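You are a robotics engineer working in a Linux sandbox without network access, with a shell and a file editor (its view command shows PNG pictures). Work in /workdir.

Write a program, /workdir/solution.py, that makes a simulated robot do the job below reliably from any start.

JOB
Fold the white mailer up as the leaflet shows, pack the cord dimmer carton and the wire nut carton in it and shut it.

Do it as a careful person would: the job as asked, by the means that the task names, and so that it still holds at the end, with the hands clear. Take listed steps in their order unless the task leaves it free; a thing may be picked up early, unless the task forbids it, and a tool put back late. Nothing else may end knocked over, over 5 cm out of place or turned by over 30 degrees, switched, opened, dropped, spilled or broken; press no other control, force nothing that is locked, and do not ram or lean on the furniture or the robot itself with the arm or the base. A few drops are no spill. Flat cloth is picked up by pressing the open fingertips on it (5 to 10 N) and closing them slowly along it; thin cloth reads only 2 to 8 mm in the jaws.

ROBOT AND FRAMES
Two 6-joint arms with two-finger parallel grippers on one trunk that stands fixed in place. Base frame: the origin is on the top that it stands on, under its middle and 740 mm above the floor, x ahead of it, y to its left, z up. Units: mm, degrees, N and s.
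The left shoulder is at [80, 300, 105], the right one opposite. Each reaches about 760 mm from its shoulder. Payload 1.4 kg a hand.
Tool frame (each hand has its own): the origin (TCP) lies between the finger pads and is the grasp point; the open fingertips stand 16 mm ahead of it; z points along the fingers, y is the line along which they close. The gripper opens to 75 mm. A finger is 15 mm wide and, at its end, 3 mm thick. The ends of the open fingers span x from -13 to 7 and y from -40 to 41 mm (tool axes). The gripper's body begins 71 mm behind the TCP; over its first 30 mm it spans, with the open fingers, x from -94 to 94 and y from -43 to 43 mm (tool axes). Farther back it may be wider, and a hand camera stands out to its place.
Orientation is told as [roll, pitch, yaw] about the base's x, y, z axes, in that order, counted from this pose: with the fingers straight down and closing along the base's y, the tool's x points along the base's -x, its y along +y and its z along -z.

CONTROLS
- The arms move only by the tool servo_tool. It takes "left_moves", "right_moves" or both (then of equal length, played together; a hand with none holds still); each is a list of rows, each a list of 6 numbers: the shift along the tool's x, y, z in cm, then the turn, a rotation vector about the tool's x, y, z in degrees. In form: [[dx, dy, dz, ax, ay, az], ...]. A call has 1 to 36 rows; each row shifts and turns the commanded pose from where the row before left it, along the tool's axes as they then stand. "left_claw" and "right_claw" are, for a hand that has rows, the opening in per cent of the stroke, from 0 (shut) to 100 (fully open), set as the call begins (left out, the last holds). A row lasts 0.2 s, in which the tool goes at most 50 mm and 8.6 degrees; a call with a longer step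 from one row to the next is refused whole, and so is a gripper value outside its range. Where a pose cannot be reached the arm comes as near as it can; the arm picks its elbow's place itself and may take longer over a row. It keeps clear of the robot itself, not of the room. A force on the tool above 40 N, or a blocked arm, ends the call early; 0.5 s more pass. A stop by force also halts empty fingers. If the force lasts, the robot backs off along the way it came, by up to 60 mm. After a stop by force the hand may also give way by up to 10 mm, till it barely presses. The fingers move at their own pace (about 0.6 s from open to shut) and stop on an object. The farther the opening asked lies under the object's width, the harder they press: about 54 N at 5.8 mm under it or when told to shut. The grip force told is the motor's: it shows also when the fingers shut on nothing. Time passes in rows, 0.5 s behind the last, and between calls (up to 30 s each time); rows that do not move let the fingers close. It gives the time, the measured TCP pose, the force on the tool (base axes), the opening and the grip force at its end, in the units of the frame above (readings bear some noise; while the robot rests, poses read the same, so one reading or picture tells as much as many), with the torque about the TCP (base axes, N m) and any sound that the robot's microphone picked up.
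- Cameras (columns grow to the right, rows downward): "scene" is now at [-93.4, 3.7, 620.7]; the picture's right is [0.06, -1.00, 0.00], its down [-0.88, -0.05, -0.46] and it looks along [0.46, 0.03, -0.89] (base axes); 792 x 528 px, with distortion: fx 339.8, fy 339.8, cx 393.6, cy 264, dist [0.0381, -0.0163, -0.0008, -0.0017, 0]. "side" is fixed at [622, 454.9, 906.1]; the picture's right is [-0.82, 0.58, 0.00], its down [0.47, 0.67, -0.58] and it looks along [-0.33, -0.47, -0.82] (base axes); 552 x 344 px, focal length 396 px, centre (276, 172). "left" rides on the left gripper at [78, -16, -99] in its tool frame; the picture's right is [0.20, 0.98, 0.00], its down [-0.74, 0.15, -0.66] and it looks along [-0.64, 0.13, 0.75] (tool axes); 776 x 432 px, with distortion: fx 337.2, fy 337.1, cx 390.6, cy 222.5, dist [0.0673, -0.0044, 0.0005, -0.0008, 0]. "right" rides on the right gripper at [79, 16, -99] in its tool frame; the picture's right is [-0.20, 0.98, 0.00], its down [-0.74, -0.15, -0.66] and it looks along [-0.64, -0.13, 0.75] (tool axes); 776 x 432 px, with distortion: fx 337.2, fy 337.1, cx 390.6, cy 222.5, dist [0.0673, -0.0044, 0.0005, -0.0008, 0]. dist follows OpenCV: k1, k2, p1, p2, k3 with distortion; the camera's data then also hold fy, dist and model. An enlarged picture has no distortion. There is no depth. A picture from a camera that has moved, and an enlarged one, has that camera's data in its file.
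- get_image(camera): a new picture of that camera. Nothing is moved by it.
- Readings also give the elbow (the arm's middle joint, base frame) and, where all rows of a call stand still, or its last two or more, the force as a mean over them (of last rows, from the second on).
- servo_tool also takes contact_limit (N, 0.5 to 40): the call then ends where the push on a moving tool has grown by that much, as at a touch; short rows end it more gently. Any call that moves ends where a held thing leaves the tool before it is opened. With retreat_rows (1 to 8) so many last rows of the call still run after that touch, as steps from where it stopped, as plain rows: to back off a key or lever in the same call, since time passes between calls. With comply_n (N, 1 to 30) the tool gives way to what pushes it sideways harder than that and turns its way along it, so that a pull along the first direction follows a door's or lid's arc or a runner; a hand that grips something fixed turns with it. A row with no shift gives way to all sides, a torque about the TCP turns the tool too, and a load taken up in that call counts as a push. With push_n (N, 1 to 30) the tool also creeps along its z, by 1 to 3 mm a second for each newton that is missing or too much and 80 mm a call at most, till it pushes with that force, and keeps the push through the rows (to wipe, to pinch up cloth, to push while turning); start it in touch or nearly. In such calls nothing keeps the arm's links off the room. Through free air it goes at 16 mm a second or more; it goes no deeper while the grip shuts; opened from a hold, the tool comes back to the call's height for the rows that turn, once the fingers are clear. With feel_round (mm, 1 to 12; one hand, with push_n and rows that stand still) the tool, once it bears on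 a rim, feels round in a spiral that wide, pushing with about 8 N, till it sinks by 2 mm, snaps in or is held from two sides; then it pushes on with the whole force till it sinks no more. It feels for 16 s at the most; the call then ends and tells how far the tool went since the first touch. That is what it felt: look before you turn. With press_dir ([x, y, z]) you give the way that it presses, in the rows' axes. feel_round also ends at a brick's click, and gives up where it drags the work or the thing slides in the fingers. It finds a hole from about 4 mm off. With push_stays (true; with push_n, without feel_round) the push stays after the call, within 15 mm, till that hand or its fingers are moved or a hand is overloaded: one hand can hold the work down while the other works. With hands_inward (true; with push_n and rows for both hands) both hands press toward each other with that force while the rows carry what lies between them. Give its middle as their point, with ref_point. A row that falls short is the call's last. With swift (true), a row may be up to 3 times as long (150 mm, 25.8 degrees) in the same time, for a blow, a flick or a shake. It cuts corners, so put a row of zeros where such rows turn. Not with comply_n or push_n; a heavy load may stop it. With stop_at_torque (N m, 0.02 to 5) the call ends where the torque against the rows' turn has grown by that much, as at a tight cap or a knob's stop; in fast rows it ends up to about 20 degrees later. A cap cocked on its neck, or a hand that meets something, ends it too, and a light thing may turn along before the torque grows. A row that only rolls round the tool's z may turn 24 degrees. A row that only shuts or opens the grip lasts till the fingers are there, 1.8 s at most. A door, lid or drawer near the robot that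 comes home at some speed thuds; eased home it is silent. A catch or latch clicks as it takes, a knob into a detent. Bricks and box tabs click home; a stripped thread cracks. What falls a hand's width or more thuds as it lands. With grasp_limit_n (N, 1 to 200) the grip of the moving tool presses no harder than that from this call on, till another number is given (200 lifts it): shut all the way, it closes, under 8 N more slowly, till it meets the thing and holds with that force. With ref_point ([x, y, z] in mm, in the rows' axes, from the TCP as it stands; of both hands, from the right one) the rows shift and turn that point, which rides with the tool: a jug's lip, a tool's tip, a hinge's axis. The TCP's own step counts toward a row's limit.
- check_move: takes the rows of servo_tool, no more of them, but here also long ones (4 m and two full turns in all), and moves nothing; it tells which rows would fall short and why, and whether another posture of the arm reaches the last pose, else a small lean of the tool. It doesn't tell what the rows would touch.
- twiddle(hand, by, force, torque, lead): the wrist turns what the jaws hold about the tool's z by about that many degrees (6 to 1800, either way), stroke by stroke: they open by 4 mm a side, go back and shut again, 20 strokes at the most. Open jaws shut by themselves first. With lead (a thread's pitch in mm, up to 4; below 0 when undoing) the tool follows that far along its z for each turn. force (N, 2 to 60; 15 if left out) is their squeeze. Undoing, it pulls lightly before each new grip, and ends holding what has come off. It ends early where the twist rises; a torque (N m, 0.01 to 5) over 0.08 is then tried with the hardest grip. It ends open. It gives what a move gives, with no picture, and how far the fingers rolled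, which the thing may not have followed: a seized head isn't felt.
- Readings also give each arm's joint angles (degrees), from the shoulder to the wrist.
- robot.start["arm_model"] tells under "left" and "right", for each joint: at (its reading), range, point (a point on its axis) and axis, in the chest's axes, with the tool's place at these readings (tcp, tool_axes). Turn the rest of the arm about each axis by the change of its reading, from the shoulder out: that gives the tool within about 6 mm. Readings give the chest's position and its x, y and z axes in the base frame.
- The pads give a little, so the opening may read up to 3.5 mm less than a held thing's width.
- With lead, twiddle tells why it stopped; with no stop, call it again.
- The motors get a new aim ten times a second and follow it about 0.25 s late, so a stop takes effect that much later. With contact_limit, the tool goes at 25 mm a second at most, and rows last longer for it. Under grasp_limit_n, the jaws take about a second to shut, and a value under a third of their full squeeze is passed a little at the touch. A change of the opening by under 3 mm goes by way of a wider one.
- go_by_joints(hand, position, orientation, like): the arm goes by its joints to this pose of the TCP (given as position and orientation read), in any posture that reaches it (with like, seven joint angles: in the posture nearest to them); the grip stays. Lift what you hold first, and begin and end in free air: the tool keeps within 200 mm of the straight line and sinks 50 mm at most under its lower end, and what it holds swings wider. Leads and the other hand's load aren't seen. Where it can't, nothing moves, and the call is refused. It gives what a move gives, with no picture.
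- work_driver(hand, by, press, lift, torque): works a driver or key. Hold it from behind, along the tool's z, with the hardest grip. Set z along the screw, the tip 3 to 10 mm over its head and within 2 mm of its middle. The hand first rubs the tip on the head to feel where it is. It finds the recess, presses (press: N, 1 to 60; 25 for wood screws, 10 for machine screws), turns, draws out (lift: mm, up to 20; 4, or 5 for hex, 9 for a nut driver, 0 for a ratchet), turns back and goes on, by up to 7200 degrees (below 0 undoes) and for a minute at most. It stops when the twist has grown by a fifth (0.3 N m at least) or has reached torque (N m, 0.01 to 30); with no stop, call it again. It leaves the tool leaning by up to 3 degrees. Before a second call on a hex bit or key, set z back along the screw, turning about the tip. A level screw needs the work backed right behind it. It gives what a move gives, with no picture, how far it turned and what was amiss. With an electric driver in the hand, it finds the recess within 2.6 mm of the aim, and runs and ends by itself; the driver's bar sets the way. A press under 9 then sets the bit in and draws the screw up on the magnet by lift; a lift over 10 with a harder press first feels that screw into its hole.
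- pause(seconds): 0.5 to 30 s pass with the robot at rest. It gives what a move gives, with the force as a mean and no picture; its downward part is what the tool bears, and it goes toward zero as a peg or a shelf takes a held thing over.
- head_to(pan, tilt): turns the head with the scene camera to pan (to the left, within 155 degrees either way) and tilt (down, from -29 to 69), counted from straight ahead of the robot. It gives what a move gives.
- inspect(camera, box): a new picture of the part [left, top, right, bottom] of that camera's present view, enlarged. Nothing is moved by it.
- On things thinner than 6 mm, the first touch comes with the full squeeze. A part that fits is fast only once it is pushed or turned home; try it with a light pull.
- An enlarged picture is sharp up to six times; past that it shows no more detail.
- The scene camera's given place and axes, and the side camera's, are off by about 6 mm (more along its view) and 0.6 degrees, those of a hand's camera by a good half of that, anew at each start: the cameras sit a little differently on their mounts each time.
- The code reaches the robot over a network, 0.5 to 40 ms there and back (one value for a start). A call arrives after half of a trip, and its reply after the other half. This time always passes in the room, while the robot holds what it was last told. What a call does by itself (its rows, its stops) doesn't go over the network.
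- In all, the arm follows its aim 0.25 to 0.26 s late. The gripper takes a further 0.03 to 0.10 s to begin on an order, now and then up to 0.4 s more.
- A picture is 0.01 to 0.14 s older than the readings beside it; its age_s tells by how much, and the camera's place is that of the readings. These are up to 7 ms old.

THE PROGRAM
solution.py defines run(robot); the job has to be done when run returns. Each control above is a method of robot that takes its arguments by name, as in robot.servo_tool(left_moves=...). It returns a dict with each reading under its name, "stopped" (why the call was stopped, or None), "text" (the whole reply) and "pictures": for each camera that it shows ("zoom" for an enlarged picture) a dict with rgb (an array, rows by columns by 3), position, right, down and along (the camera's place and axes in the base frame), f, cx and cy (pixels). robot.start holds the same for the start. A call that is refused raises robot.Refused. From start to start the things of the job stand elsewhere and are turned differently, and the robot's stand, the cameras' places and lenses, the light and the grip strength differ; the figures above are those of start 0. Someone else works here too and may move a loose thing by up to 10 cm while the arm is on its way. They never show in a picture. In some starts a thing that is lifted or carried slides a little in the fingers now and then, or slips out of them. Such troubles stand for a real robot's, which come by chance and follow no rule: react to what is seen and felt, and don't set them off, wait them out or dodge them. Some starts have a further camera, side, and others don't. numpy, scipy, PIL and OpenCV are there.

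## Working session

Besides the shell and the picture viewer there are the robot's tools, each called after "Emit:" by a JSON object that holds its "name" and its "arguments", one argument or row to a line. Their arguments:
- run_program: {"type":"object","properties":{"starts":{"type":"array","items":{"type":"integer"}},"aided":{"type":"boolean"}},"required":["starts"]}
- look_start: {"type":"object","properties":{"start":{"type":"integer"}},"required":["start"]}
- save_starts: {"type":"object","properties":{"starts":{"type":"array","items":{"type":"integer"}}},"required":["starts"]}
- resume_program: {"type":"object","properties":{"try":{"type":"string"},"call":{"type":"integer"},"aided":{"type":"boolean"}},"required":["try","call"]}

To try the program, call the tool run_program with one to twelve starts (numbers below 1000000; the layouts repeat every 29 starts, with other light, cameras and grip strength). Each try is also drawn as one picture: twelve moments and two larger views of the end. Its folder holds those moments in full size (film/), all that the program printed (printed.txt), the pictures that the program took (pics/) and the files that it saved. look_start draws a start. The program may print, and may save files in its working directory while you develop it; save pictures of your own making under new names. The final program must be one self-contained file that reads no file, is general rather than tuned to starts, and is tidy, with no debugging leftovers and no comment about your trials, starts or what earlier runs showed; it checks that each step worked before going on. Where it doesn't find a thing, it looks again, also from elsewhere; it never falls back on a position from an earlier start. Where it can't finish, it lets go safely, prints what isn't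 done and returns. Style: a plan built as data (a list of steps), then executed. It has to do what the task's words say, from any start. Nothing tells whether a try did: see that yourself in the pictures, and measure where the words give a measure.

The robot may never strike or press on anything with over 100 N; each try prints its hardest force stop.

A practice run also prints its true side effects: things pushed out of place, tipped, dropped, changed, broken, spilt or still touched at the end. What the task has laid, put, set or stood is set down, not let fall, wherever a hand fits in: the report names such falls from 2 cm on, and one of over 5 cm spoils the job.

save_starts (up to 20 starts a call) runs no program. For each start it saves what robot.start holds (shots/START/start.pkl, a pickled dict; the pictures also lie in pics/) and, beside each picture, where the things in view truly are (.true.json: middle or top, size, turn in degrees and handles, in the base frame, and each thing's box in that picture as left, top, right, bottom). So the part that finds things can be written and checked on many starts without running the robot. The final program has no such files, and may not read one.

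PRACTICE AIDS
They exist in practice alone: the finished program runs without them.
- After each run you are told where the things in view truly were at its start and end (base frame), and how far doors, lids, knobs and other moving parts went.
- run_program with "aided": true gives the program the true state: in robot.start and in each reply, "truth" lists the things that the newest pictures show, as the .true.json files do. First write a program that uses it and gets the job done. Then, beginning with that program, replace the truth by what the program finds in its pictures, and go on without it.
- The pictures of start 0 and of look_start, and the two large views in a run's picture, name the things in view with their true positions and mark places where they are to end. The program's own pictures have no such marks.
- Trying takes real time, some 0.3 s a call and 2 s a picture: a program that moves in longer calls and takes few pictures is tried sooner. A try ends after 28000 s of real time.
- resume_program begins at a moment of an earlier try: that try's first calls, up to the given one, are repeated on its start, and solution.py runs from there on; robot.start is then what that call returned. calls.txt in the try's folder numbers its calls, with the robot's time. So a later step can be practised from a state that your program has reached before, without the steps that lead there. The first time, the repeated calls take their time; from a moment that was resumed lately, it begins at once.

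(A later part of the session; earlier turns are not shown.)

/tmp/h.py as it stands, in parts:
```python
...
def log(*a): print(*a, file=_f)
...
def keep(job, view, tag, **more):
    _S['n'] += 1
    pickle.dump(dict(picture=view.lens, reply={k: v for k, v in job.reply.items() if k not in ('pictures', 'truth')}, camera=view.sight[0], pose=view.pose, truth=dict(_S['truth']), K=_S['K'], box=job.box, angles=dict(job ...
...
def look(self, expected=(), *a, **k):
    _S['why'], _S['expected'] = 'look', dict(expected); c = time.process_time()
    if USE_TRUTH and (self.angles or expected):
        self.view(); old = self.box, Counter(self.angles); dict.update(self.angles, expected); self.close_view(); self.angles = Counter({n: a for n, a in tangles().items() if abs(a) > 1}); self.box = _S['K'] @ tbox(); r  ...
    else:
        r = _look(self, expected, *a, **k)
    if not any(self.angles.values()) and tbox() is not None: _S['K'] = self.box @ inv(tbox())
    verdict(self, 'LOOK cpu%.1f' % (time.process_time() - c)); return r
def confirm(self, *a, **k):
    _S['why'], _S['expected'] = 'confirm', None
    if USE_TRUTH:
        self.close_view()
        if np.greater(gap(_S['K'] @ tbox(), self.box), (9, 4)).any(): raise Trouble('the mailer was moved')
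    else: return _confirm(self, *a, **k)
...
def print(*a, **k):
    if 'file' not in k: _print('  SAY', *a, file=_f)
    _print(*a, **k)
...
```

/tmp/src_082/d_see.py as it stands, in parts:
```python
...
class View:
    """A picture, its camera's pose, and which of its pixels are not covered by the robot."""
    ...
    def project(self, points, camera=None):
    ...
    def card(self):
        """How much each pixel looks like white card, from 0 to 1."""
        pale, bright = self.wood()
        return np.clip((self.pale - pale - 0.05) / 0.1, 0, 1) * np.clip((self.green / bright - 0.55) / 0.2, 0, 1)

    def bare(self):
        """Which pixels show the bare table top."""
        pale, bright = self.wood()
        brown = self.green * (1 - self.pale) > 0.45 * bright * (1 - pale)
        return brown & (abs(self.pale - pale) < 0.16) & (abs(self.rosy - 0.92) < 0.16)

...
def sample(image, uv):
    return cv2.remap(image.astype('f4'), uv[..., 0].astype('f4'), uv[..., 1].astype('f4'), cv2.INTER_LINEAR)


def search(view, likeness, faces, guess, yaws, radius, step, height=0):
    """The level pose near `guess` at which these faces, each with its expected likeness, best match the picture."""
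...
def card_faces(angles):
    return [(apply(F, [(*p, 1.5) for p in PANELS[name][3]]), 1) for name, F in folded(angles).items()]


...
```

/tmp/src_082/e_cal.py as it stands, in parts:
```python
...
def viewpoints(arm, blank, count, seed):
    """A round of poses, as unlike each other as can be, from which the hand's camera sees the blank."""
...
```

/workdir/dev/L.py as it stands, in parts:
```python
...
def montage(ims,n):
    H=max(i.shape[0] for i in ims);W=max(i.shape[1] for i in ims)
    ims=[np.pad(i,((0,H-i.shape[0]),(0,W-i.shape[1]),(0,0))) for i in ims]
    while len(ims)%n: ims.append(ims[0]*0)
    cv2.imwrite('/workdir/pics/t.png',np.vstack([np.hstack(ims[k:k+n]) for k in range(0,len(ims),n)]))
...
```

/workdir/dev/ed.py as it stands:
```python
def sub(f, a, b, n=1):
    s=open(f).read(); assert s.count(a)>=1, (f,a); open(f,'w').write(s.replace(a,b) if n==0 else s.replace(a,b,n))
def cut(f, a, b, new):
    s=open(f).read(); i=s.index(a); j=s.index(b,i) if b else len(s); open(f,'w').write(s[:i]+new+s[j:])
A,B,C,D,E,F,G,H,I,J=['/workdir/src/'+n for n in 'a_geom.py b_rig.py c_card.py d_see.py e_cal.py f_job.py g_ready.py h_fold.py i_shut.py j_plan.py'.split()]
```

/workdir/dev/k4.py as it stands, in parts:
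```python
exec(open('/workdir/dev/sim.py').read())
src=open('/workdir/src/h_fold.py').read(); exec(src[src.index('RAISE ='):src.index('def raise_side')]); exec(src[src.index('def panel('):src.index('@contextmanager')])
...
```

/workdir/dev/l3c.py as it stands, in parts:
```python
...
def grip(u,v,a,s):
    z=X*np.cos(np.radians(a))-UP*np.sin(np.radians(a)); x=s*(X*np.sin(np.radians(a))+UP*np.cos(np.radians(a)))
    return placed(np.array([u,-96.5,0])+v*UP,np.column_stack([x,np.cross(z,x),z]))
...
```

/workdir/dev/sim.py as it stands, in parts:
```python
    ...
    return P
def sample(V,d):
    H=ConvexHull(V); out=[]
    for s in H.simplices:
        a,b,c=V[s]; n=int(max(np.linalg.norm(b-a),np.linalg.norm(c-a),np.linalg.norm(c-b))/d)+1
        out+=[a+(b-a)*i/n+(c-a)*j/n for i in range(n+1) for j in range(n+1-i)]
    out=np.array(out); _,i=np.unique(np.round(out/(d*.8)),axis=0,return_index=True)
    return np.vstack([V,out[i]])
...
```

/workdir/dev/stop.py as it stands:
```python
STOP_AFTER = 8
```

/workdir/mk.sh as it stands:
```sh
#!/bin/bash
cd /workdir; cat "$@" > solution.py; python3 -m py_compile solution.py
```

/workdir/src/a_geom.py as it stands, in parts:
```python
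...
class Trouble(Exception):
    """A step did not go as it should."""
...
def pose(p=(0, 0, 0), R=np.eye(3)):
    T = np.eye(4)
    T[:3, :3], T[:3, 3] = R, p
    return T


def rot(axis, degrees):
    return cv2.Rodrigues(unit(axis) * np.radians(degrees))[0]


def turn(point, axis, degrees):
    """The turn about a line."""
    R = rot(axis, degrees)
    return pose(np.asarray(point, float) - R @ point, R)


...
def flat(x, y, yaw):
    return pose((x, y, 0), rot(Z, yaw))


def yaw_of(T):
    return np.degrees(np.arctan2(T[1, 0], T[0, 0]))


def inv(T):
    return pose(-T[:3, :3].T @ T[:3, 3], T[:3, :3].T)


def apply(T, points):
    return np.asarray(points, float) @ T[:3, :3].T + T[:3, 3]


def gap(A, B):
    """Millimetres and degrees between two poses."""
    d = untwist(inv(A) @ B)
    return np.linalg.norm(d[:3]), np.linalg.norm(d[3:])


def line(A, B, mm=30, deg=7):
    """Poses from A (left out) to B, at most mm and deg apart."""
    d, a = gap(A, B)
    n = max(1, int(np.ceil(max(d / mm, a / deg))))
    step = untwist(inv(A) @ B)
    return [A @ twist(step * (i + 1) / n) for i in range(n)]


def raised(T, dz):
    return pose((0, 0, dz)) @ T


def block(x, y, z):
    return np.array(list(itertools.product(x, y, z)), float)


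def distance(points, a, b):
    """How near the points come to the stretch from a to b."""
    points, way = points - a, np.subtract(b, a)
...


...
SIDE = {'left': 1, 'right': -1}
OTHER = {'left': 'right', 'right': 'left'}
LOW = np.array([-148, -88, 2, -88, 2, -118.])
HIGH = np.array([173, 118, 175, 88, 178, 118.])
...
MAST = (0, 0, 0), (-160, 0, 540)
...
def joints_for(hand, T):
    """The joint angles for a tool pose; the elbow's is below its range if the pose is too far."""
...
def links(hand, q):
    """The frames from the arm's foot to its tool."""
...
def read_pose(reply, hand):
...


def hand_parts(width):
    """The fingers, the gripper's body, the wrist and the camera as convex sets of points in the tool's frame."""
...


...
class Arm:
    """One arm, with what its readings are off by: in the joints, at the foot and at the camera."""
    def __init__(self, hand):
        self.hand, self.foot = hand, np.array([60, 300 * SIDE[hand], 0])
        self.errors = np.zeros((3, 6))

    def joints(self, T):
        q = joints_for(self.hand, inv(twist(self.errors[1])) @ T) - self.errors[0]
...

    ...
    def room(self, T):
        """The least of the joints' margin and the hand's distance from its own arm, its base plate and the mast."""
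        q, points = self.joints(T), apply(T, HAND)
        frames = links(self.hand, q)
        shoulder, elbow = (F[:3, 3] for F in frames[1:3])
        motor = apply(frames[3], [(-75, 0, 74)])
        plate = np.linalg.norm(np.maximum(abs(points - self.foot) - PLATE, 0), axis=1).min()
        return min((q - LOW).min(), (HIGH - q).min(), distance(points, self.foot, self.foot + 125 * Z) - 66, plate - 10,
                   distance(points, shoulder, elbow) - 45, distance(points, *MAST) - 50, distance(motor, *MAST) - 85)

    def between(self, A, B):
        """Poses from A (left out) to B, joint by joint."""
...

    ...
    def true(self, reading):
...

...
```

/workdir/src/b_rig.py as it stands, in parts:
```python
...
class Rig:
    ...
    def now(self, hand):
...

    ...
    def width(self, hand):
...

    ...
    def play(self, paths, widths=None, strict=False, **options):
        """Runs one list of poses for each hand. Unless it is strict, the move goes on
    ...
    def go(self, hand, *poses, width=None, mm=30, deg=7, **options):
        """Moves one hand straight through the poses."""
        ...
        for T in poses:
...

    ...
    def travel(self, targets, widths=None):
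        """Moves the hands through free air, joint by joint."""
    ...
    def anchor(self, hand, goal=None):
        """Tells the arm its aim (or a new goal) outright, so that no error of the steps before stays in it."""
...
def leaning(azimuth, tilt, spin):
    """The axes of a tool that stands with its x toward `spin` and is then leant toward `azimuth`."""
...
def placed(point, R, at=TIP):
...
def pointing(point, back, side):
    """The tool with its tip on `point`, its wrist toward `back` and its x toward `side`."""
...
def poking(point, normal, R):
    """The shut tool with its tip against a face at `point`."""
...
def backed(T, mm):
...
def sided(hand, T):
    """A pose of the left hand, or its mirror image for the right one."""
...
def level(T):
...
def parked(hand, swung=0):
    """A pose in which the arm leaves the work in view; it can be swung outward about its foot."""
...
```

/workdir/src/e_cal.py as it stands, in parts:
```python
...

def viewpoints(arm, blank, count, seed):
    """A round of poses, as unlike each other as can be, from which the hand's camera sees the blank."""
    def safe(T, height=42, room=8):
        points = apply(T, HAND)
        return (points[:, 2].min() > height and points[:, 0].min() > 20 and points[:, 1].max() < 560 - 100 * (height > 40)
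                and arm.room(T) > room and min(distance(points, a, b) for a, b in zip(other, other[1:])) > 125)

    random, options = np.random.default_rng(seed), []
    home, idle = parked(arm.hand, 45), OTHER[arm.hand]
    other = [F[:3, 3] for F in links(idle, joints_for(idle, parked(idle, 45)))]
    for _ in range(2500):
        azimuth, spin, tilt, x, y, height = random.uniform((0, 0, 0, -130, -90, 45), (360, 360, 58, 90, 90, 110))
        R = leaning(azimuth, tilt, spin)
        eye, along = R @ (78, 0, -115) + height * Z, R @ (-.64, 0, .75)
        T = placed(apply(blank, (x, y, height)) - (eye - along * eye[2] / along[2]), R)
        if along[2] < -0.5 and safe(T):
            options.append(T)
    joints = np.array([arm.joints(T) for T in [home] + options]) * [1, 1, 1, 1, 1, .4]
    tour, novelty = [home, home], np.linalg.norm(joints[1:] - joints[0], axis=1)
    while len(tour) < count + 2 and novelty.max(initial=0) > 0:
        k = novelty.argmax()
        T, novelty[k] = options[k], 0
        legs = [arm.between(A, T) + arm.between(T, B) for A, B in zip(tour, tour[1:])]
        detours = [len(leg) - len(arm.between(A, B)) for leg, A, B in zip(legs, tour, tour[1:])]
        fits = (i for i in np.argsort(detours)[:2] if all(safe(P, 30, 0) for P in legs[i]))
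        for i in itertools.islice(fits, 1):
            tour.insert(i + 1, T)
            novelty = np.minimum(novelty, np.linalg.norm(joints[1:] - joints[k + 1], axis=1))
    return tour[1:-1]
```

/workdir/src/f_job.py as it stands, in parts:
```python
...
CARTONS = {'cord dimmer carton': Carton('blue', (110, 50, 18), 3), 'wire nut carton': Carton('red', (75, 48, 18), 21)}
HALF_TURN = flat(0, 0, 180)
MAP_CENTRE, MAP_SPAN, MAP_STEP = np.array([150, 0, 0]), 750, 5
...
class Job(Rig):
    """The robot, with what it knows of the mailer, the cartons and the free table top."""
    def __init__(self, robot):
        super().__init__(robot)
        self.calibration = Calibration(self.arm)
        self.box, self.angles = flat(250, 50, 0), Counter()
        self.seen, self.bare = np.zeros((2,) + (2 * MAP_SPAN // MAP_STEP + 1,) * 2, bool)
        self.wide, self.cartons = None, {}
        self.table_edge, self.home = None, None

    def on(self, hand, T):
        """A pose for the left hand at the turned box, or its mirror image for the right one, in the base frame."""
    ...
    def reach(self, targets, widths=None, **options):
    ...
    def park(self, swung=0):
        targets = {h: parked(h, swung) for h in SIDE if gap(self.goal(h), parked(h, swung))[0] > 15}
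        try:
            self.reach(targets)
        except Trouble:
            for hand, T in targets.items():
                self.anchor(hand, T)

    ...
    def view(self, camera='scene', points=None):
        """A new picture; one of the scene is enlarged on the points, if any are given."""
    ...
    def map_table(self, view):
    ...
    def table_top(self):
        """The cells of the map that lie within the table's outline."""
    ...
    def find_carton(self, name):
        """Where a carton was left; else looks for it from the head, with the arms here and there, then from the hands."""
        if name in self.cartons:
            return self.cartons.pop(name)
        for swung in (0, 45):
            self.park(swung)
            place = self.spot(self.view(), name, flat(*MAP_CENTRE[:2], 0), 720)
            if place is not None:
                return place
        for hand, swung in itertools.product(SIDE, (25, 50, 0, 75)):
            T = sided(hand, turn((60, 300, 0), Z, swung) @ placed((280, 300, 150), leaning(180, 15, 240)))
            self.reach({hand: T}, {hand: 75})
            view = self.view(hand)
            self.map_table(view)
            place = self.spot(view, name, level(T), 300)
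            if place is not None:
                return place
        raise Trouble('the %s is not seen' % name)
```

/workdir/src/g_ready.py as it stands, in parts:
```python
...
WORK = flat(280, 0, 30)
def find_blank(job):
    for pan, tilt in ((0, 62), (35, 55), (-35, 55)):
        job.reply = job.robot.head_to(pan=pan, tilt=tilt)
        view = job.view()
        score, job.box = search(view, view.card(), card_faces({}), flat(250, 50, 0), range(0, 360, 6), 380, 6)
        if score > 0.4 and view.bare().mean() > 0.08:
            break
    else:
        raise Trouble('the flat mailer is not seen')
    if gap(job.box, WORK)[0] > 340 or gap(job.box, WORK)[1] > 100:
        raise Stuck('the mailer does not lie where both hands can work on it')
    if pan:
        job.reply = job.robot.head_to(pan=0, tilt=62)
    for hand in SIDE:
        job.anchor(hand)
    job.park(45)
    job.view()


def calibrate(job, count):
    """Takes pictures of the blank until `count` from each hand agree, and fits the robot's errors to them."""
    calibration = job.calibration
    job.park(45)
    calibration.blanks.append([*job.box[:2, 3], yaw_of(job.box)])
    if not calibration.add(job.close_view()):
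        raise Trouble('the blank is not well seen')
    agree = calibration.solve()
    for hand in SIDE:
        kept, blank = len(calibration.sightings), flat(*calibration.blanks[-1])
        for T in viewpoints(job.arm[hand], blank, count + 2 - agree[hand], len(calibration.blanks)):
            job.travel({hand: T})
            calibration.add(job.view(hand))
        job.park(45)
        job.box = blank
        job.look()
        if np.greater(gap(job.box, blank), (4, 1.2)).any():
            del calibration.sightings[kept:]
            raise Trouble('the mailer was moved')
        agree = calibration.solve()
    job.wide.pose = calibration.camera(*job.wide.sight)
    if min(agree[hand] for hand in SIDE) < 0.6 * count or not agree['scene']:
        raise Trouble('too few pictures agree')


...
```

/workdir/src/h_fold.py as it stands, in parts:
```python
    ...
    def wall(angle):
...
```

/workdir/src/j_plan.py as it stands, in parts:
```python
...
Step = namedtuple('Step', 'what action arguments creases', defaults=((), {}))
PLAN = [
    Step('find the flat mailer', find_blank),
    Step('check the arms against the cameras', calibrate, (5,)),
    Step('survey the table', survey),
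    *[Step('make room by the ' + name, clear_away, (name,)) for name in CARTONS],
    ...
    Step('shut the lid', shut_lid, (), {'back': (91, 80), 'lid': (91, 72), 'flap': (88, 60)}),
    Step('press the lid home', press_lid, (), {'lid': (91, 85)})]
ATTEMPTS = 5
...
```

```bash
cd /workdir && cat > src/g_stand.py <<'E'


# ---------------------------------------------------------------- the leaflet's stand
# Its frame lies under the middle of its foot, x along its face and away from the robot. Its back is to the wall.

STAND = np.array([210, 96.5, 133])
SLOPE = rot(X, -27) @ Z
Stand = namedtuple('Stand', 'hand own_place')


def on_face(along, up):
    return np.array([(u, -STAND[1], 0) + v * SLOPE for u in along for v in up])


STAND_GRIP = pointing(on_face([-178], [265])[0], SLOPE - 1.3 * X, -SLOPE)


def spot_stand(job, view, hand, place, radius):
    """The pose of the stand near `place` on this hand's side, if the picture shows it there."""
    def share(image, points, places):
        points = np.einsum('nij,mj->nmi', places[:, :3], np.insert(points * [1, SIDE[hand], 1], 3, 1, axis=1))
        return sample(image, view.project(points)).mean(1)

    white = view.card() * view.free
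    for points, _ in card_faces(job.angles):
        cv2.fillConvexPoly(white, view.project(apply(job.box, points)).astype('i4'), 0)
    for step, count in ((20, radius // 20), (8, 3), (3, 3)):
        along, up = np.linspace(step - 210, 210 - step, 9), np.linspace(step, 297 - step, 7)
        rim, around = (np.vstack([on_face(along, (-d, 297 + d)), on_face((-210 - d, 210 + d), up)]) for d in (-step, step))
        shifts = step * np.arange(-count, count + 1)
        places = np.array([flat(x, y, 0) @ place @ flat(0, 0, yaw * step / 4)
                           for x, y, yaw in itertools.product(shifts, shifts, range(-5, 6))])
        inside = share(white, on_face(along, up), places)
        scores = inside + share(white, rim, places) - share(white, around, places)
        place = places[scores.argmax()]
    job.dbg = scores.max(), inside[scores.argmax()]
    return place if inside[scores.argmax()] > 0.55 else None
E
cat > dev/l3d.py <<'E'
exec(open('/workdir/dev/L.py').read())
import sys,re
def load(d,name):
    p=json.load(open(d+'/pics/'+name+'.json')); p['rgb']=cv2.imread(d+'/pics/'+name+'.png')[...,::-1]; return p
if __name__=='__main__':
  s0=pickle.load(open('/workdir/shots/3/start.pkl','rb'))
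  for d in sys.argv[1:]:
    f=sorted(glob.glob(d+'/pics/00[1-3]_scene.png'))[0]; p=load(d,os.path.basename(f)[:-4])
    class J: pass
    job=J(); job.angles=Counter(); view=View(p,s0); t=time.time()
    score,job.box=search(view, view.card(), card_faces({}), flat(250, 50, 0), range(0, 360, 6), 380, 6); t1=time.time()
    o=[]
    for hand in SIDE:
        P=spot_stand(job,view,hand,sided(hand,flat(420,240,0)),200); o.append((np.round(job.dbg,2).tolist(),None if P is None else (P[:2,3].round().tolist(),round(yaw_of(P)))))
    print(d[-12:],round(score,2),job.box[:2,3].round(),round(yaw_of(job.box)),o,'%.1f %.1f'%(t1-t,time.time()-t1))
E
cat runs/091_start235/pics/002_scene.json; ls -d runs/*_start{3,32,61,90,119,148,177,206,235} 2>/dev/null; python3 dev/l3d.py runs/086_start206 runs/091_start2*
```

```text
{"position": [-93.0, -0.0, 621.0], "right": [-0.0007, -1.0, 0.0], "down": [-0.8837, 0.0006, -0.468], "along": [0.468, -0.0003, -0.8837], "f": 350.1, "cx": 393.6, "cy": 264.0, "fy": 350.2, "dist": [0.0381, -0.0163, -0.0008, -0.0017, 0], "model": "radial", "age_s": 0.02}runs/003_start3
runs/071_start32
runs/086_start206
runs/087_start3
runs/091_start235
086_start206 0.88 [ 406. -256.] -96 [([1.1399999856948853, 0.8600000143051147], ([431.0, 180.0], 13)), ([0.30000001192092896, 0.23000000417232513], None)] 0.3 0.6
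091_start235 0.88 [ 400. -250.] -96 [([1.1299999952316284, 0.8700000047683716], ([422.0, 188.0], 14)), ([0.33000001311302185, 0.25999999046325684], None)] 0.3 0.6
091_start236 0.81 [196. 170.] 12 [([0.25999999046325684, 0.1899999976158142], None), ([0.6100000143051147, 0.47999998927116394], None)] 0.3 0.5
091_start237 0.75 [178.  32.] -24 [([0.20999999344348907, 0.15000000596046448], None), ([0.44999998807907104, 0.3400000035762787], None)] 0.3 0.6
091_start238 0.67 [196. 212.] -24 [([0.23999999463558197, 0.14000000059604645], None), ([0.6899999976158142, 0.5899999737739563], ([641.0, -265.0], -32))] 0.3 0.5
091_start239 0.74 [196.  74.] 18 [([0.17000000178813934, 0.07999999821186066], None), ([0.28999999165534973, 0.20000000298023224], None)] 0.3 0.6
091_start240 0.73 [220. 128.] 30 [([0.20999999344348907, 0.09000000357627869], None), ([0.4300000071525574, 0.33000001311302185], None)] 0.3 0.6
091_start241 0.82 [220. 152.] -12 [([0.23999999463558197, 0.12999999523162842], None), ([0.4300000071525574, 0.3400000035762787], None)] 0.4 0.6
091_start242 0.7 [244. 236.] 18 [([0.1899999976158142, 0.14000000059604645], None), ([0.6499999761581421, 0.550000011920929], ([621.0, -263.0], -24))] 0.3 0.6
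091_start243 0.76 [232. 128.] 18 [([0.15000000596046448, 0.07000000029802322], None), ([0.4300000071525574, 0.33000001311302185], None)] 0.3 0.6
091_start244 0.71 [214. 206.] -18 [([0.2199999988079071, 0.12999999523162842], None), ([0.5600000023841858, 0.46000000834465027], None)] 0.3 0.5
091_start245 0.81 [202.  44.] 6 [([0.18000000715255737, 0.07000000029802322], None), ([0.4099999964237213, 0.33000001311302185], None)] 0.3 0.6
091_start246 0.85 [244. 176.] 18 [([0.25999999046325684, 0.14000000059604645], None), ([0.3100000023841858, 0.23000000417232513], None)] 0.3 0.6
```

```bash
cd /workdir && python3 - <<'E'
exec(open('dev/ed.py').read())
S='/workdir/src/g_stand.py'
cut(S,"    job.dbg = scores.max()",None,'''    on_table = share(view.bare(), block(along, [-STAND[1] - 20], [0]), place[None])[0]
    job.dbg = scores.max(), on_table
    return place if scores.max() > 0.75 and on_table > 0.5 else None
''')
sub('dev/l3d.py',"np.round(job.dbg,2).tolist()","'%.2f %.2f'%job.dbg")
sub('dev/l3d.py',"    f=sorted(glob.glob(d+'/pics/00[1-3]_scene.png'))[0];","    f=sorted(glob.glob(d+'/pics/00[1-3]_scene.png'))\n    if not f: continue\n    f=f[0];")
E
nproc; ls -d runs/0{69,7[0-9],8[0-9],9[01]}_start* | xargs -n 20 -P 8 python3 dev/l3d.py > /tmp/l3d.txt 2>&1; wc -l /tmp/l3d.txt; grep "(\[" /tmp/l3d.txt; python3 - <<'E'
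import re
r=[(float(a),float(b),l[:12]) for l in open('/tmp/l3d.txt') for a,b in re.findall(r"\('(-?[\d.]+) ([\d.]+)', None",l)]
print(sorted(r,reverse=True)[:8]); print(sorted([x for x in r if x[1]>.3],reverse=True)[:8])
E
```

```text
2
118 /tmp/l3d.txt
086_start206 0.88 [ 406. -256.] -96 [('1.14 1.00', ([431.0, 180.0], 13)), ('0.30 0.88', None)] 0.7 2.0
/071_start32 0.87 [ 394. -250.] -96 [('1.09 0.96', ([409.0, 189.0], 17)), ('0.43 0.56', None)] 0.9 1.6
091_start235 0.88 [ 400. -250.] -96 [('1.13 1.00', ([422.0, 188.0], 14)), ('0.33 0.79', None)] 0.9 1.5
[(1.18, 0.0, '077_start101'), (1.17, 0.0, '078_start101'), (1.13, 0.0, '078_start101'), (1.11, 0.0, '077_start101'), (0.85, 0.0, '080_start114'), (0.82, 0.0, '088_start221'), (0.82, 0.0, '088_start215'), (0.8, 0.11, '088_start217')]
[(0.43, 0.56, '/071_start32'), (0.4, 0.45, '088_start217'), (0.39, 0.44, '086_start201'), (0.37, 0.44, '/071_start56'), (0.35, 0.57, '090_start228'), (0.35, 0.33, '/069_start51'), (0.33, 0.79, '091_start235'), (0.33, 0.67, '080_start130')]
```

```bash
cd /workdir && cat > dev/l3e.py <<'E'
exec(open('/workdir/dev/L.py').read())
from scipy.spatial import cKDTree
exec('def sample'+open('/workdir/dev/sim.py').read().split('def sample')[1].split('_c={}')[0].replace('def sample','').replace('(V,d)','_(V,d)',1))
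s=pickle.load(open('/workdir/shots/3/start.pkl','rb'))
L=flat(431,191,13); arm=Arm('left'); S=arm.true(read_pose(s,'left'))
pts=np.vstack([on_face(np.linspace(-210,210,60),np.linspace(0,297,45)),block(np.linspace(-210,210,40),np.linspace(-96,96,20),[1])])
H=np.vstack([sample_(P,12) for P in hand_parts(75)])
def ev(path,L=L):
    tree=cKDTree(apply(L,pts)); o=[]
    for T in path:
        fr=links('left',arm.joints(T)); sp=[F[:3,3] for F in fr[1:5]]
        sp=np.vstack([np.linspace(a,b,6) for a,b in zip(sp,sp[1:])]+[apply(fr[3],[(-75,0,74)])])
        o.append((min(tree.query(apply(T,H))[0].min(),tree.query(sp)[0].min()-38),max(apply(T,H)[:,1].max(),sp[:,1].max()+35),arm.room(T)))
    o=np.array(o); return 'stand %.0f maxy %.0f room %.0f'%(o[:,0].min(),o[:,1].max(),o[:,2].min())
if __name__=='__main__':
  print('start',ev([S]))
  for k in (0.8,1.0,1.3):
   for u,v in ((-170,250),(-165,200)):
    G=pointing(on_face([u],[v])[0],SLOPE-k*X,-SLOPE); T=L@G; goal=flat(811,238,0)
    print(k,u,v,'stroke',[arm.joints(K@G).round().astype(int).tolist() for K in (L,line(L,goal,40)[4],goal)],'room',round(min(arm.room(K@G) for K in line(L,goal,20))), 'pre',ev([backed(T,85)]),arm.joints(backed(T,85)).round())
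    for dx,dy,dz in ((0,0,0),(0,110,0),(60,110,30),(0,110,60),(100,120,60)):
        V=pose((dx,dy,dz))@backed(T,85)
        print('    ',(dx,dy,dz),V[:3,3].round(),'1:',ev(arm.between(S,V)),' 2:',ev(line(V,backed(T,85))))
E
python3 dev/l3e.py
```

```text
start stand 19 maxy 363 room 5
0.8 -170 250 stroke [[34, -39, 115, 59, 103, 52], [4, -3, 93, 45, 76, 25], [-4, 53, -100, 72, 67, 15]] room -102 pre stand 44 maxy 448 room 7 [ 49. -40.  97.  81. 113.  63.]
     (0, 0, 0) [193. 190. 294.] 1: stand 1 maxy 448 room 6  2: stand 44 maxy 448 room 7
     (0, 110, 0) [193. 300. 294.] 1: stand 40 maxy 470 room -10  2: stand 33 maxy 448 room -1
     (60, 110, 30) [253. 300. 324.] 1: stand 28 maxy 424 room 3  2: stand 38 maxy 448 room 6
     (0, 110, 60) [193. 300. 354.] 1: stand 37 maxy 476 room -23  2: stand 44 maxy 448 room -12
     (100, 120, 60) [293. 310. 354.] 1: stand 26 maxy 425 room 1  2: stand 42 maxy 448 room 4
0.8 -165 200 stroke [[39, -38, 126, 48, 106, 55], [8, -3, 103, 34, 79, 28], [-1, 57, -100, 67, 69, 17]] room -102 pre stand 38 maxy 460 room 17 [ 52. -42. 111.  71. 115.  66.]
     (0, 0, 0) [203. 169. 249.] 1: stand 1 maxy 460 room 7  2: stand 38 maxy 460 room 17
     (0, 110, 0) [203. 279. 249.] 1: stand 31 maxy 415 room 6  2: stand 6 maxy 460 room 15
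     (60, 110, 30) [263. 279. 279.] 1: stand 20 maxy 396 room 7  2: stand 8 maxy 460 room 17
     (0, 110, 60) [203. 279. 309.] 1: stand 29 maxy 419 room -2  2: stand 12 maxy 460 room 6
     (100, 120, 60) [303. 289. 309.] 1: stand 18 maxy 402 room 7  2: stand 17 maxy 460 room 17
1.0 -170 250 stroke [[42, -42, 118, 56, 113, 56], [5, -9, 101, 36, 80, 28], [-3, 48, 23, 61, 69, 17]] room 21 pre stand 44 maxy 476 room 2 [ 69. -40. 100.  86. 131.  81.]
     (0, 0, 0) [185. 185. 287.] 1: stand 1 maxy 476 room 2  2: stand 44 maxy 476 room 2
     (0, 110, 0) [185. 295. 287.] 1: stand 43 maxy 484 room -11  2: stand 31 maxy 478 room 2
     (60, 110, 30) [245. 295. 317.] 1: stand 27 maxy 418 room 6  2: stand 34 maxy 476 room 2
     (0, 110, 60) [185. 295. 347.] 1: stand 41 maxy 491 room -23  2: stand 42 maxy 476 room -7
     (100, 120, 60) [285. 305. 347.] 1: stand 25 maxy 421 room 6  2: stand 38 maxy 476 room 2
1.0 -165 200 stroke [[46, -41, 129, 46, 116, 59], [9, -8, 111, 25, 83, 30], [-1, 39, 49, 42, 71, 19]] room 46 pre stand 38 maxy 482 room 14 [ 68. -42. 113.  74. 131.  80.]
     (0, 0, 0) [195. 164. 242.] 1: stand 1 maxy 482 room 6  2: stand 38 maxy 482 room 14
     (0, 110, 0) [195. 274. 242.] 1: stand 30 maxy 411 room 6  2: stand 7 maxy 489 room 14
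     (60, 110, 30) [255. 274. 272.] 1: stand 17 maxy 390 room 8  2: stand 3 maxy 482 room 14
     (0, 110, 60) [195. 274. 302.] 1: stand 28 maxy 415 room 4  2: stand 13 maxy 484 room 12
     (100, 120, 60) [295. 284. 302.] 1: stand 16 maxy 397 room 8  2: stand 11 maxy 482 room 14
1.3 -170 250 stroke [[52, -44, 122, 54, 127, 62], [7, -14, 110, 26, 86, 30], [-3, 32, 56, 36, 72, 20]] room 40 pre stand 46 maxy 467 room -14 [ 89. -35. 102. 102. 147. 109.]
     (0, 0, 0) [178. 179. 278.] 1: stand 0 maxy 467 room -14  2: stand 46 maxy 467 room -14
     (0, 110, 0) [178. 289. 278.] 1: stand 50 maxy 530 room -35  2: stand 31 maxy 501 room -19
     (60, 110, 30) [238. 289. 308.] 1: stand 26 maxy 411 room 7  2: stand 29 maxy 487 room -14
     (0, 110, 60) [178. 289. 338.] 1: stand 49 maxy 539 room -46  2: stand 41 maxy 488 room -25
     (100, 120, 60) [278. 299. 338.] 1: stand 22 maxy 413 room 7  2: stand 34 maxy 485 room -14
1.3 -165 200 stroke [[54, -43, 132, 43, 129, 64], [12, -12, 119, 15, 89, 32], [0, 30, 68, 24, 74, 22]] room 42 pre stand 42 maxy 478 room 4 [ 84. -38. 115.  84. 145. 101.]
     (0, 0, 0) [188. 158. 234.] 1: stand 1 maxy 478 room 4  2: stand 42 maxy 478 room 4
     (0, 110, 0) [188. 268. 234.] 1: stand 25 maxy 399 room 7  2: stand 9 maxy 520 room 2
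     (60, 110, 30) [248. 268. 264.] 1: stand 10 maxy 377 room 8  2: stand 3 maxy 495 room 4
     (0, 110, 60) [188. 268. 294.] 1: stand 24 maxy 403 room 6  2: stand 14 maxy 506 room -2
     (100, 120, 60) [288. 278. 294.] 1: stand 13 maxy 387 room 8  2: stand 9 maxy 491 room 4
```

```bash
cd /workdir && cat > dev/l3f.py <<'E'
exec(open('/workdir/dev/l3e.py').read().split("if __name__")[0])
goal=flat(811,238,0); path=[L]+line(L,goal,20,2)
for k in (0.7,1.0,1.3):
   for u in (-165,-110,-55,0):
    G=pointing(on_face([u],[262])[0],SLOPE-k*X,-SLOPE); T=L@G
    def ok(P):
        fr=links('left',arm.joints(P)); return arm.room(P)>4 and max(fr[2][1,3],apply(fr[3],(-75,0,74))[1])<440-55
    print(k,u,''.join('#' if ok(K@G) and ok(backed(K@G,80)) else '+' if ok(K@G) else '.' for K in path), ev([T])[:9],ev([backed(T,80)]))
    if u>-100:
      for dx,dy,dz in ((0,0,0),(0,70,0),(30,70,20),(0,70,50),(50,90,50)):
        V=pose((dx,dy,dz))@backed(T,80)
        print('    ',(dx,dy,dz),V[:3,3].round(),'1:',ev(arm.between(S,V)),' 2:',ev(line(V,backed(T,80))))
E
python3 dev/l3f.py
```

```text
0.7 -165 ################+.... stand 26  stand 47 maxy 408 room 7
0.7 -110 ##############....... stand 19  stand 46 maxy 362 room 14
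0.7 -55 ###########+......... stand 3 m stand 46 maxy 343 room 18
     (0, 0, 0) [311. 223. 304.] 1: stand 1 maxy 358 room 7  2: stand 46 maxy 343 room 18
     (0, 70, 0) [311. 293. 304.] 1: stand 20 maxy 405 room 6  2: stand 41 maxy 381 room 15
     (30, 70, 20) [341. 293. 324.] 1: stand 15 maxy 404 room 6  2: stand 46 maxy 381 room 13
     (0, 70, 50) [311. 293. 354.] 1: stand 20 maxy 406 room 0  2: stand 46 maxy 381 room 7
     (50, 90, 50) [361. 313. 354.] 1: stand 20 maxy 424 room 1  2: stand 46 maxy 402 room 6
0.7 0 ########+............ stand 4 m stand 46 maxy 346 room 21
     (0, 0, 0) [365. 236. 304.] 1: stand 1 maxy 361 room 8  2: stand 46 maxy 346 room 21
     (0, 70, 0) [365. 306. 304.] 1: stand 19 maxy 416 room 7  2: stand 41 maxy 393 room 18
     (30, 70, 20) [395. 306. 324.] 1: stand 14 maxy 416 room 6  2: stand 46 maxy 393 room 15
     (0, 70, 50) [365. 306. 354.] 1: stand 17 maxy 416 room 2  2: stand 46 maxy 393 room 9
     (50, 90, 50) [415. 326. 354.] 1: stand 15 maxy 436 room -2  2: stand 46 maxy 414 room 6
1.0 -165 .++#################. stand 21  stand 44 maxy 469 room 5
1.0 -110 #################.... stand 14  stand 41 maxy 409 room 21
1.0 -55 ###############...... stand 3 m stand 41 maxy 366 room 29
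     (0, 0, 0) [300. 216. 295.] 1: stand 1 maxy 366 room 8  2: stand 41 maxy 366 room 29
     (0, 70, 0) [300. 286. 295.] 1: stand 17 maxy 397 room 8  2: stand 33 maxy 372 room 27
     (30, 70, 20) [330. 286. 315.] 1: stand 14 maxy 396 room 8  2: stand 40 maxy 372 room 27
     (0, 70, 50) [300. 286. 345.] 1: stand 15 maxy 398 room 7  2: stand 41 maxy 372 room 20
     (50, 90, 50) [350. 306. 345.] 1: stand 17 maxy 415 room 7  2: stand 41 maxy 393 room 22
1.0 0 ############......... stand 1 m stand 32 maxy 346 room 34
     (0, 0, 0) [353. 228. 295.] 1: stand 1 maxy 359 room 9  2: stand 32 maxy 346 room 34
     (0, 70, 0) [353. 298. 295.] 1: stand 19 maxy 407 room 9  2: stand 32 maxy 384 room 32
     (30, 70, 20) [383. 298. 315.] 1: stand 15 maxy 407 room 8  2: stand 32 maxy 384 room 31
     (0, 70, 50) [353. 298. 345.] 1: stand 14 maxy 407 room 7  2: stand 32 maxy 384 room 25
     (50, 90, 50) [403. 318. 345.] 1: stand 17 maxy 427 room 7  2: stand 32 maxy 405 room 25
1.3 -165 ..++################# stand 21  stand 44 maxy 473 room -9
1.3 -110 ++#################.. stand 8 m stand 39 maxy 452 room 23
1.3 -55 #################.... stand 2 m stand 39 maxy 396 room 35
     (0, 0, 0) [293. 210. 286.] 1: stand 1 maxy 396 room 8  2: stand 39 maxy 396 room 35
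     (0, 70, 0) [293. 280. 286.] 1: stand 14 maxy 389 room 9  2: stand 26 maxy 396 room 35
     (30, 70, 20) [323. 280. 306.] 1: stand 12 maxy 388 room 9  2: stand 33 maxy 396 room 35
     (0, 70, 50) [293. 280. 336.] 1: stand 10 maxy 389 room 8  2: stand 39 maxy 396 room 29
     (50, 90, 50) [343. 300. 336.] 1: stand 16 maxy 407 room 8  2: stand 35 maxy 396 room 32
1.3 0 ##############....... stand 2 m stand 6 maxy 362 room 43
     (0, 0, 0) [346. 222. 286.] 1: stand 1 maxy 362 room 10  2: stand 6 maxy 362 room 43
     (0, 70, 0) [346. 292. 286.] 1: stand 18 maxy 399 room 9  2: stand 6 maxy 376 room 42
     (30, 70, 20) [376. 292. 306.] 1: stand 15 maxy 399 room 9  2: stand 6 maxy 376 room 41
     (0, 70, 50) [346. 292. 336.] 1: stand 13 maxy 400 room 8  2: stand 6 maxy 376 room 35
     (50, 90, 50) [396. 312. 336.] 1: stand 17 maxy 419 room 9  2: stand 6 maxy 397 room 37
```

```bash
cd /workdir && cat > dev/l3g.py <<'E'
exec(open('/workdir/dev/l3d.py').read().split("if __name__")[0])
s0=pickle.load(open('/workdir/shots/3/start.pkl','rb')); ims=[]
for d in ('runs/086_start206','runs/071_start32','runs/091_start235'):
    f=sorted(glob.glob(d+'/pics/00[1-3]_scene.png'))[0]; p=load(d,os.path.basename(f)[:-4])
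    class R: start=s0
    job=Job(R); view=View(p,s0); job.map_table(view); top=job.table_top()
    ys=(np.nonzero(top.any(1))[0][[0,-1]]*5-750); print(d,ys,[(x,int(np.nonzero(top[:,(x+600)//5])[0].max()*5-750)) for x in (0,200,400,600,800)])
    ims.append(cv2.resize(np.dstack([job.bare*255,top*120,job.seen*90]).astype('u1')[::-1],None,fx=1.6,fy=1.6)); 
montage(ims,3)
E
python3 dev/l3g.py
```

```text
runs/086_start206 [-385  435] [(0, 435), (200, 435), (400, 430), (600, 400), (800, 330)]
runs/071_start32 [-375  440] [(0, 440), (200, 440), (400, 435), (600, 400), (800, 335)]
runs/091_start235 [-380  455] [(0, 455), (200, 450), (400, 445), (600, 405), (800, 335)]
```

View /workdir/pics/t.png

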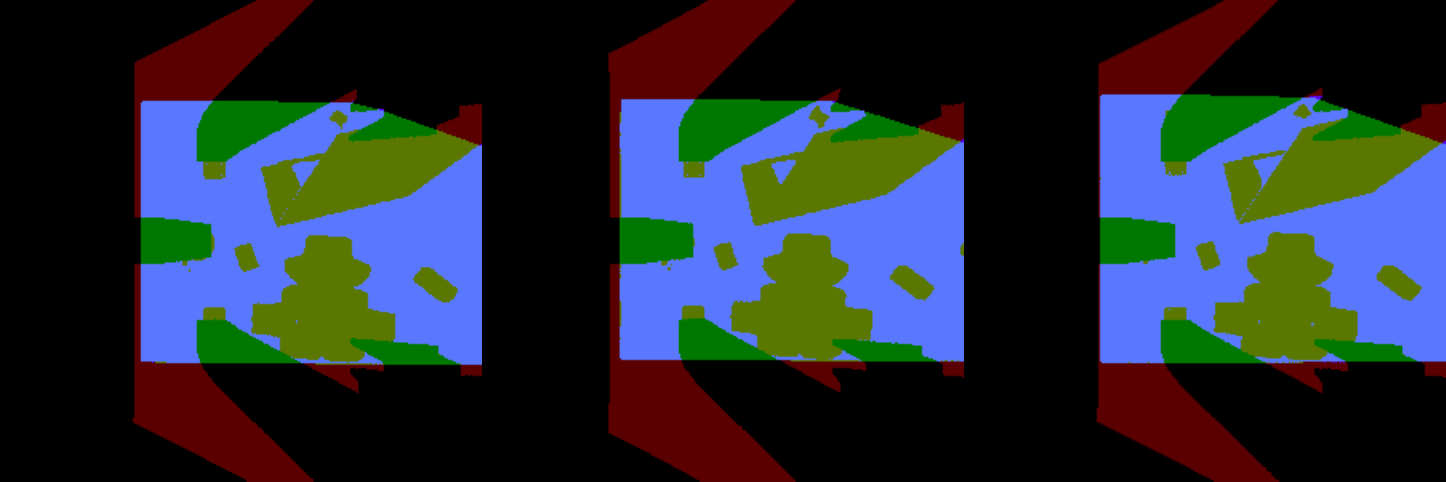

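```bash
cd /workdir && cat > src/g_stand.py <<'E'


# ---------------------------------------------------------------- the leaflet's stand
# Its frame lies under the middle of its foot, x along its face and away from the robot. Its back is to the wall.
# Poses are given for a stand on the left; `sided` mirrors them for one on the right.

STAND = np.array([210, 96.5, 133])
SLOPE = rot(X, -27) @ Z
FOOT = block((-STAND[0], STAND[0]), (-STAND[1], STAND[1]), [0])
BEYOND_THE_WORK = 600


def on_face(along, up):
    return np.array([(u, -STAND[1], 0) + v * SLOPE for u in along for v in up])


def spot_stand(job, view, hand, place, radius):
    """The pose of the stand near `place`, if the picture shows it there."""
    def mean(image, points, places):
        points = np.einsum('nij,mj->nmi', places[:, :3], np.insert(points, 3, 1, axis=1)) * [1, SIDE[hand], 1]
        return sample(image, view.project(points)).mean(1)

    white = (2 * view.card() - 1) * view.free
    for points, _ in card_faces(job.angles):
        cv2.fillConvexPoly(white, view.project(apply(job.box, points)).astype('i4'), 0)
    for step, count in ((20, radius // 20), (8, 3), (3, 3)):
        along, up = np.linspace(step - 210, 210 - step, 13), np.linspace(step, 297 - step, 9)
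        rim, around = (np.vstack([on_face(along, (-d, 297 + d)), on_face((-210 - d, 210 + d), up)]) for d in (-step, step))
        shifts = step * np.arange(-count, count + 1)
        places = np.array([flat(x, y, 0) @ place @ flat(0, 0, yaw * step / 4)
                           for x, y, yaw in itertools.product(shifts, shifts, range(-5, 6))])
        inside = mean(white, on_face(along, up), places)
        best = np.argmax(inside + mean(white, rim, places) - mean(white, around, places))
        place = places[best]
    on_table = mean(view.bare(), block(along, [-STAND[1] - 20], [0]), place[None])[0]
    job.dbg = inside[best], on_table
    return place if inside[best] > 0.3 and on_table > 0.5 else None


def slide_stand(job, goal):
    """Pinches the stand's top edge and slides the stand to `goal`, stroke by stroke. The hand stays above it."""
    def has_room(T):
        return min(arm.room(T), arm.room(backed(T, 80))) > 4

    hand = job.stand.hand
    arm = job.arm[hand]
    for _ in range(6):
        arm.rest = job.goal(hand)
        place = spot_stand(job, job.view(), hand, job.stand.place, 120)
        if place is None:
            raise Trouble('the leaflet is not seen')
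        if np.less(gap(place, goal), (20, 5)).all():
            return
        path = [place] + line(place, goal, 15, 2)
        grips = [pointing(point, SLOPE - X, -SLOPE) for point in on_face((-110, -165, -55), [262])]
        stroke = max((list(itertools.takewhile(has_room, (sided(hand, K @ grip) for K in path))) for grip in grips), key=len)
        if len(stroke) < 2:
            break
        above = backed(stroke[0], 80)
        job.travel({hand: pose((0, arm.rest[1, 3] - above[1, 3], 0)) @ above}, {hand: 75})
        job.go(hand, above, stroke[0], mm=20)
        try:
            job.grip(hand, 0)
            if job.width(hand) > 0.5:
                job.play({hand: stroke}, strict=True)
        finally:
            job.stand = job.stand._replace(place=level(sided(hand, job.now(hand) @ inv(stroke[0])) @ place))
            job.grip(hand, 75)
            arm.rest = backed(job.goal(hand), 80)
            job.go(hand, arm.rest, mm=20)
    raise Trouble('the leaflet cannot be slid to its place')


def slide_stand_away(job):
    """If the leaflet stands before an arm, slides it away along the wall behind it, which the arm then keeps off."""
    view = job.view()
    for hand in SIDE:
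        place = None if job.stand else spot_stand(job, view, hand, flat(420, 240, 0), 200)
        if place is not None:
            job.stand = Stand(hand, place, place)
            job.map_table(view)
            wall = MAP_STEP * np.nonzero(job.table_top()[::SIDE[hand]].any(1))[0].max() - MAP_SPAN
            job.arm[hand].solids = [((0, SIDE[hand] * (wall + 500), 0), (2000, 500, 2000))]
    if job.stand:
        hand = job.stand.hand
        goal = flat(BEYOND_THE_WORK + STAND[0], apply(job.stand.own_place, FOOT)[:, 1].max() - STAND[1], 0)
        slide_stand(job, goal)
        job.arm[hand].solids.append((sided(hand, goal)[:3, 3] + STAND[2] * Z, STAND))
        job.arm[hand].rest = parked(hand)


def push_box_aside(job):
    """Pushes the shut box off the place where the leaflet stood."""
    if not job.stand:
        return
    hand, front = job.stand.hand, apply(job.stand.own_place, FOOT)[:, 1].min()
    for _ in range(3):
        overlap = sided(hand, job.box)[1, 3] + 92 - front
        if overlap < -20:
            return
        beside, touch, pushed = (job.on(hand, poking((0, y, 25), Y, leaning(90, 35, 180))) for y in (112, 92, 52 - overlap))
        job.reach({hand: raised(beside, 65)}, {hand: 0})
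        job.confirm()
        job.go(hand, beside)
        job.go(hand, touch, pushed, backed(pushed, 70), mm=10)
        job.box = pushed @ inv(touch) @ job.box
        job.park()
        job.look()
    raise Trouble('the box is in the way of the leaflet')


def slide_stand_back(job):
    if job.stand:
        del job.arm[job.stand.hand].solids[1:]
        slide_stand(job, job.stand.own_place)
E
python3 - <<'E'
exec(open('dev/ed.py').read())
sub(A,'''        self.errors = np.zeros((3, 6))
''','''        self.errors = np.zeros((3, 6))
        self.solids, self.rest = [], None  # boxes in the room to keep off, and where to park because of them
''')
sub(A,'''        """The least of the joints' margin and the hand's distance from its own arm, its base plate and the mast."""''',
'''        """The least of the joints' margin and the distances from the own arm, its base plate, the mast and the solids."""''')
sub(A,'''        return min((q - LOW).min(), (HIGH - q).min(), distance(points, self.foot, self.foot + 125 * Z) - 66, plate - 10,
                   distance(points, shoulder, elbow) - 45, distance(points, *MAST) - 50, distance(motor, *MAST) - 85)
''','''        solids = [(abs(P - middle) - half).max(1).min() - spare
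                  for middle, half in self.solids for P, spare in ((points, 20), (np.vstack([motor, elbow]), 55))]
        return min((q - LOW).min(), (HIGH - q).min(), distance(points, self.foot, self.foot + 125 * Z) - 66, plate - 10,
                   distance(points, shoulder, elbow) - 45, distance(points, *MAST) - 50, distance(motor, *MAST) - 85, *solids)

    def parking(self, swung):
        return parked(self.hand, swung) if self.rest is None else self.rest
''')
sub(E,'''    home, idle = parked(arm.hand, 45), OTHER[arm.hand]
    other = [F[:3, 3] for F in links(idle, joints_for(idle, parked(idle, 45)))]
''','''    home, other = arm.parking(45), [F[:3, 3] for F in links(idle.hand, joints_for(idle.hand, idle.parking(45)))]
''')
sub(E,'def viewpoints(arm, blank, count, seed):','def viewpoints(arm, idle, blank, count, seed):')
sub(F,'''        targets = {h: parked(h, swung) for h in SIDE if gap(self.goal(h), parked(h, swung))[0] > 15}
''','''        targets = {h: arm.parking(swung) for h, arm in self.arm.items() if gap(self.goal(h), arm.parking(swung))[0] > 15}
''')
sub(F,"        self.wide, self.cartons = None, {}\n","        self.wide, self.cartons, self.stand = None, {}, None\n")
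sub(F,"HALF_TURN = flat","Stand = namedtuple('Stand', 'hand own_place place')\nHALF_TURN = flat")
sub(F,'''            self.reach({hand: T}, {hand: 75})
''','''            if self.arm[hand].room(T) < 0:
                continue
            self.reach({hand: T}, {hand: 75})
''')
sub(G,"viewpoints(job.arm[hand], blank,","viewpoints(job.arm[hand], job.arm[OTHER[hand]], blank,")
sub(G,"    if gap(job.box, WORK)[0] > 340 or gap(job.box, WORK)[1] > 100:","    if gap(job.box, WORK)[0] > 340:")
sub(G,'''        job.anchor(hand)
    job.park(45)
    job.view()
''','''        job.anchor(hand)
''')
sub(J,'''find_blank),
''','''find_blank),
    Step('slide the leaflet out of the way', slide_stand_away),
''')
sub(J,"{'lid': (91, 85)})]","{'lid': (91, 85)}),\n    Step('push the box off the place of the leaflet', push_box_aside),\n    Step('put the leaflet back', slide_stand_back)]")
open('dev/l3h.py','w').write('''
_ss = spot_stand
def spot_stand(job, view, hand, place, radius):
    P = _ss(job, view, hand, place, radius); t = _S['truth'].get('mailer leaflet'); keep(job, view, 'stand', guess=place)
    log('  STAND', hand, None if P is None else (P[:2, 3].round(), round(yaw_of(P))), np.round(job.dbg, 2).tolist(), t and (t['centre'], t['yaw'], t['tilt']), job.arm[hand].solids[:1]); return P
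''')
E
sed -i 's/^STOP_AFTER.*/STOP_AFTER = 2/' dev/stop.py
python3 - <<'E'
exec(open('/workdir/dev/L.py').read())
for h in SIDE: print([round(Arm(h).room(sided(h, turn((60, 300, 0), Z, s) @ placed((280, 300, 150), leaning(180, 15, 240))))) for s in (25,50,0,75)])
E
sed -i 's/sided(hand,flat(420,240,0))/flat(420,240,0)/' dev/l3d.py; ls -d runs/0{69,7[0-9],8[0-9],9[01]}_start* | xargs -n 30 -P 2 python3 dev/l3d.py > /tmp/l3d.txt 2>&1; grep "(\[" /tmp/l3d.txt; python3 - <<'E'
import re
r=[(float(a),float(b),l[:12]) for l in open('/tmp/l3d.txt') for a,b in re.findall(r"\('(-?[\d.]+) ([\d.]+)', None",l)]
print(len(r),sorted(r,reverse=True)[:8]); print(sorted([x for x in r if x[1]>.3],reverse=True)[:8])
E
./mk.sh src/*.py dev/h.py dev/l3h.py dev/stop.py
```

```text
[15, 15, 15, 15]
[15, 15, 15, 15]
/071_start32 0.87 [ 394. -250.] -96 [('0.83 1.00', ([418.0, 183.0], 14)), ('-0.05 0.62', None)] 0.4 0.7
086_start206 0.88 [ 406. -256.] -96 [('0.81 1.00', ([431.0, 180.0], 13)), ('-0.04 0.62', None)] 0.4 0.8
091_start235 0.88 [ 400. -250.] -96 [('0.84 1.00', ([422.0, 188.0], 14)), ('-0.04 0.62', None)] 0.3 0.8
233 [(0.97, 0.0, '078_start101'), (0.96, 0.0, '077_start101'), (0.95, 0.0, '077_start101'), (0.93, 0.0, '078_start101'), (0.45, 0.0, '/072_start72'), (0.36, 0.08, '088_start217'), (0.31, 0.0, '088_start215'), (0.3, 0.0, '/069_start38')]
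[(0.04, 0.38, '088_start218'), (0.03, 0.69, '091_start245'), (0.03, 0.62, '088_start216'), (0.03, 0.46, '082_start185'), (0.03, 0.46, '/072_start69'), (0.03, 0.38, '082_start189'), (0.02, 0.62, '090_start226'), (0.02, 0.62, '/072_start71')]
```

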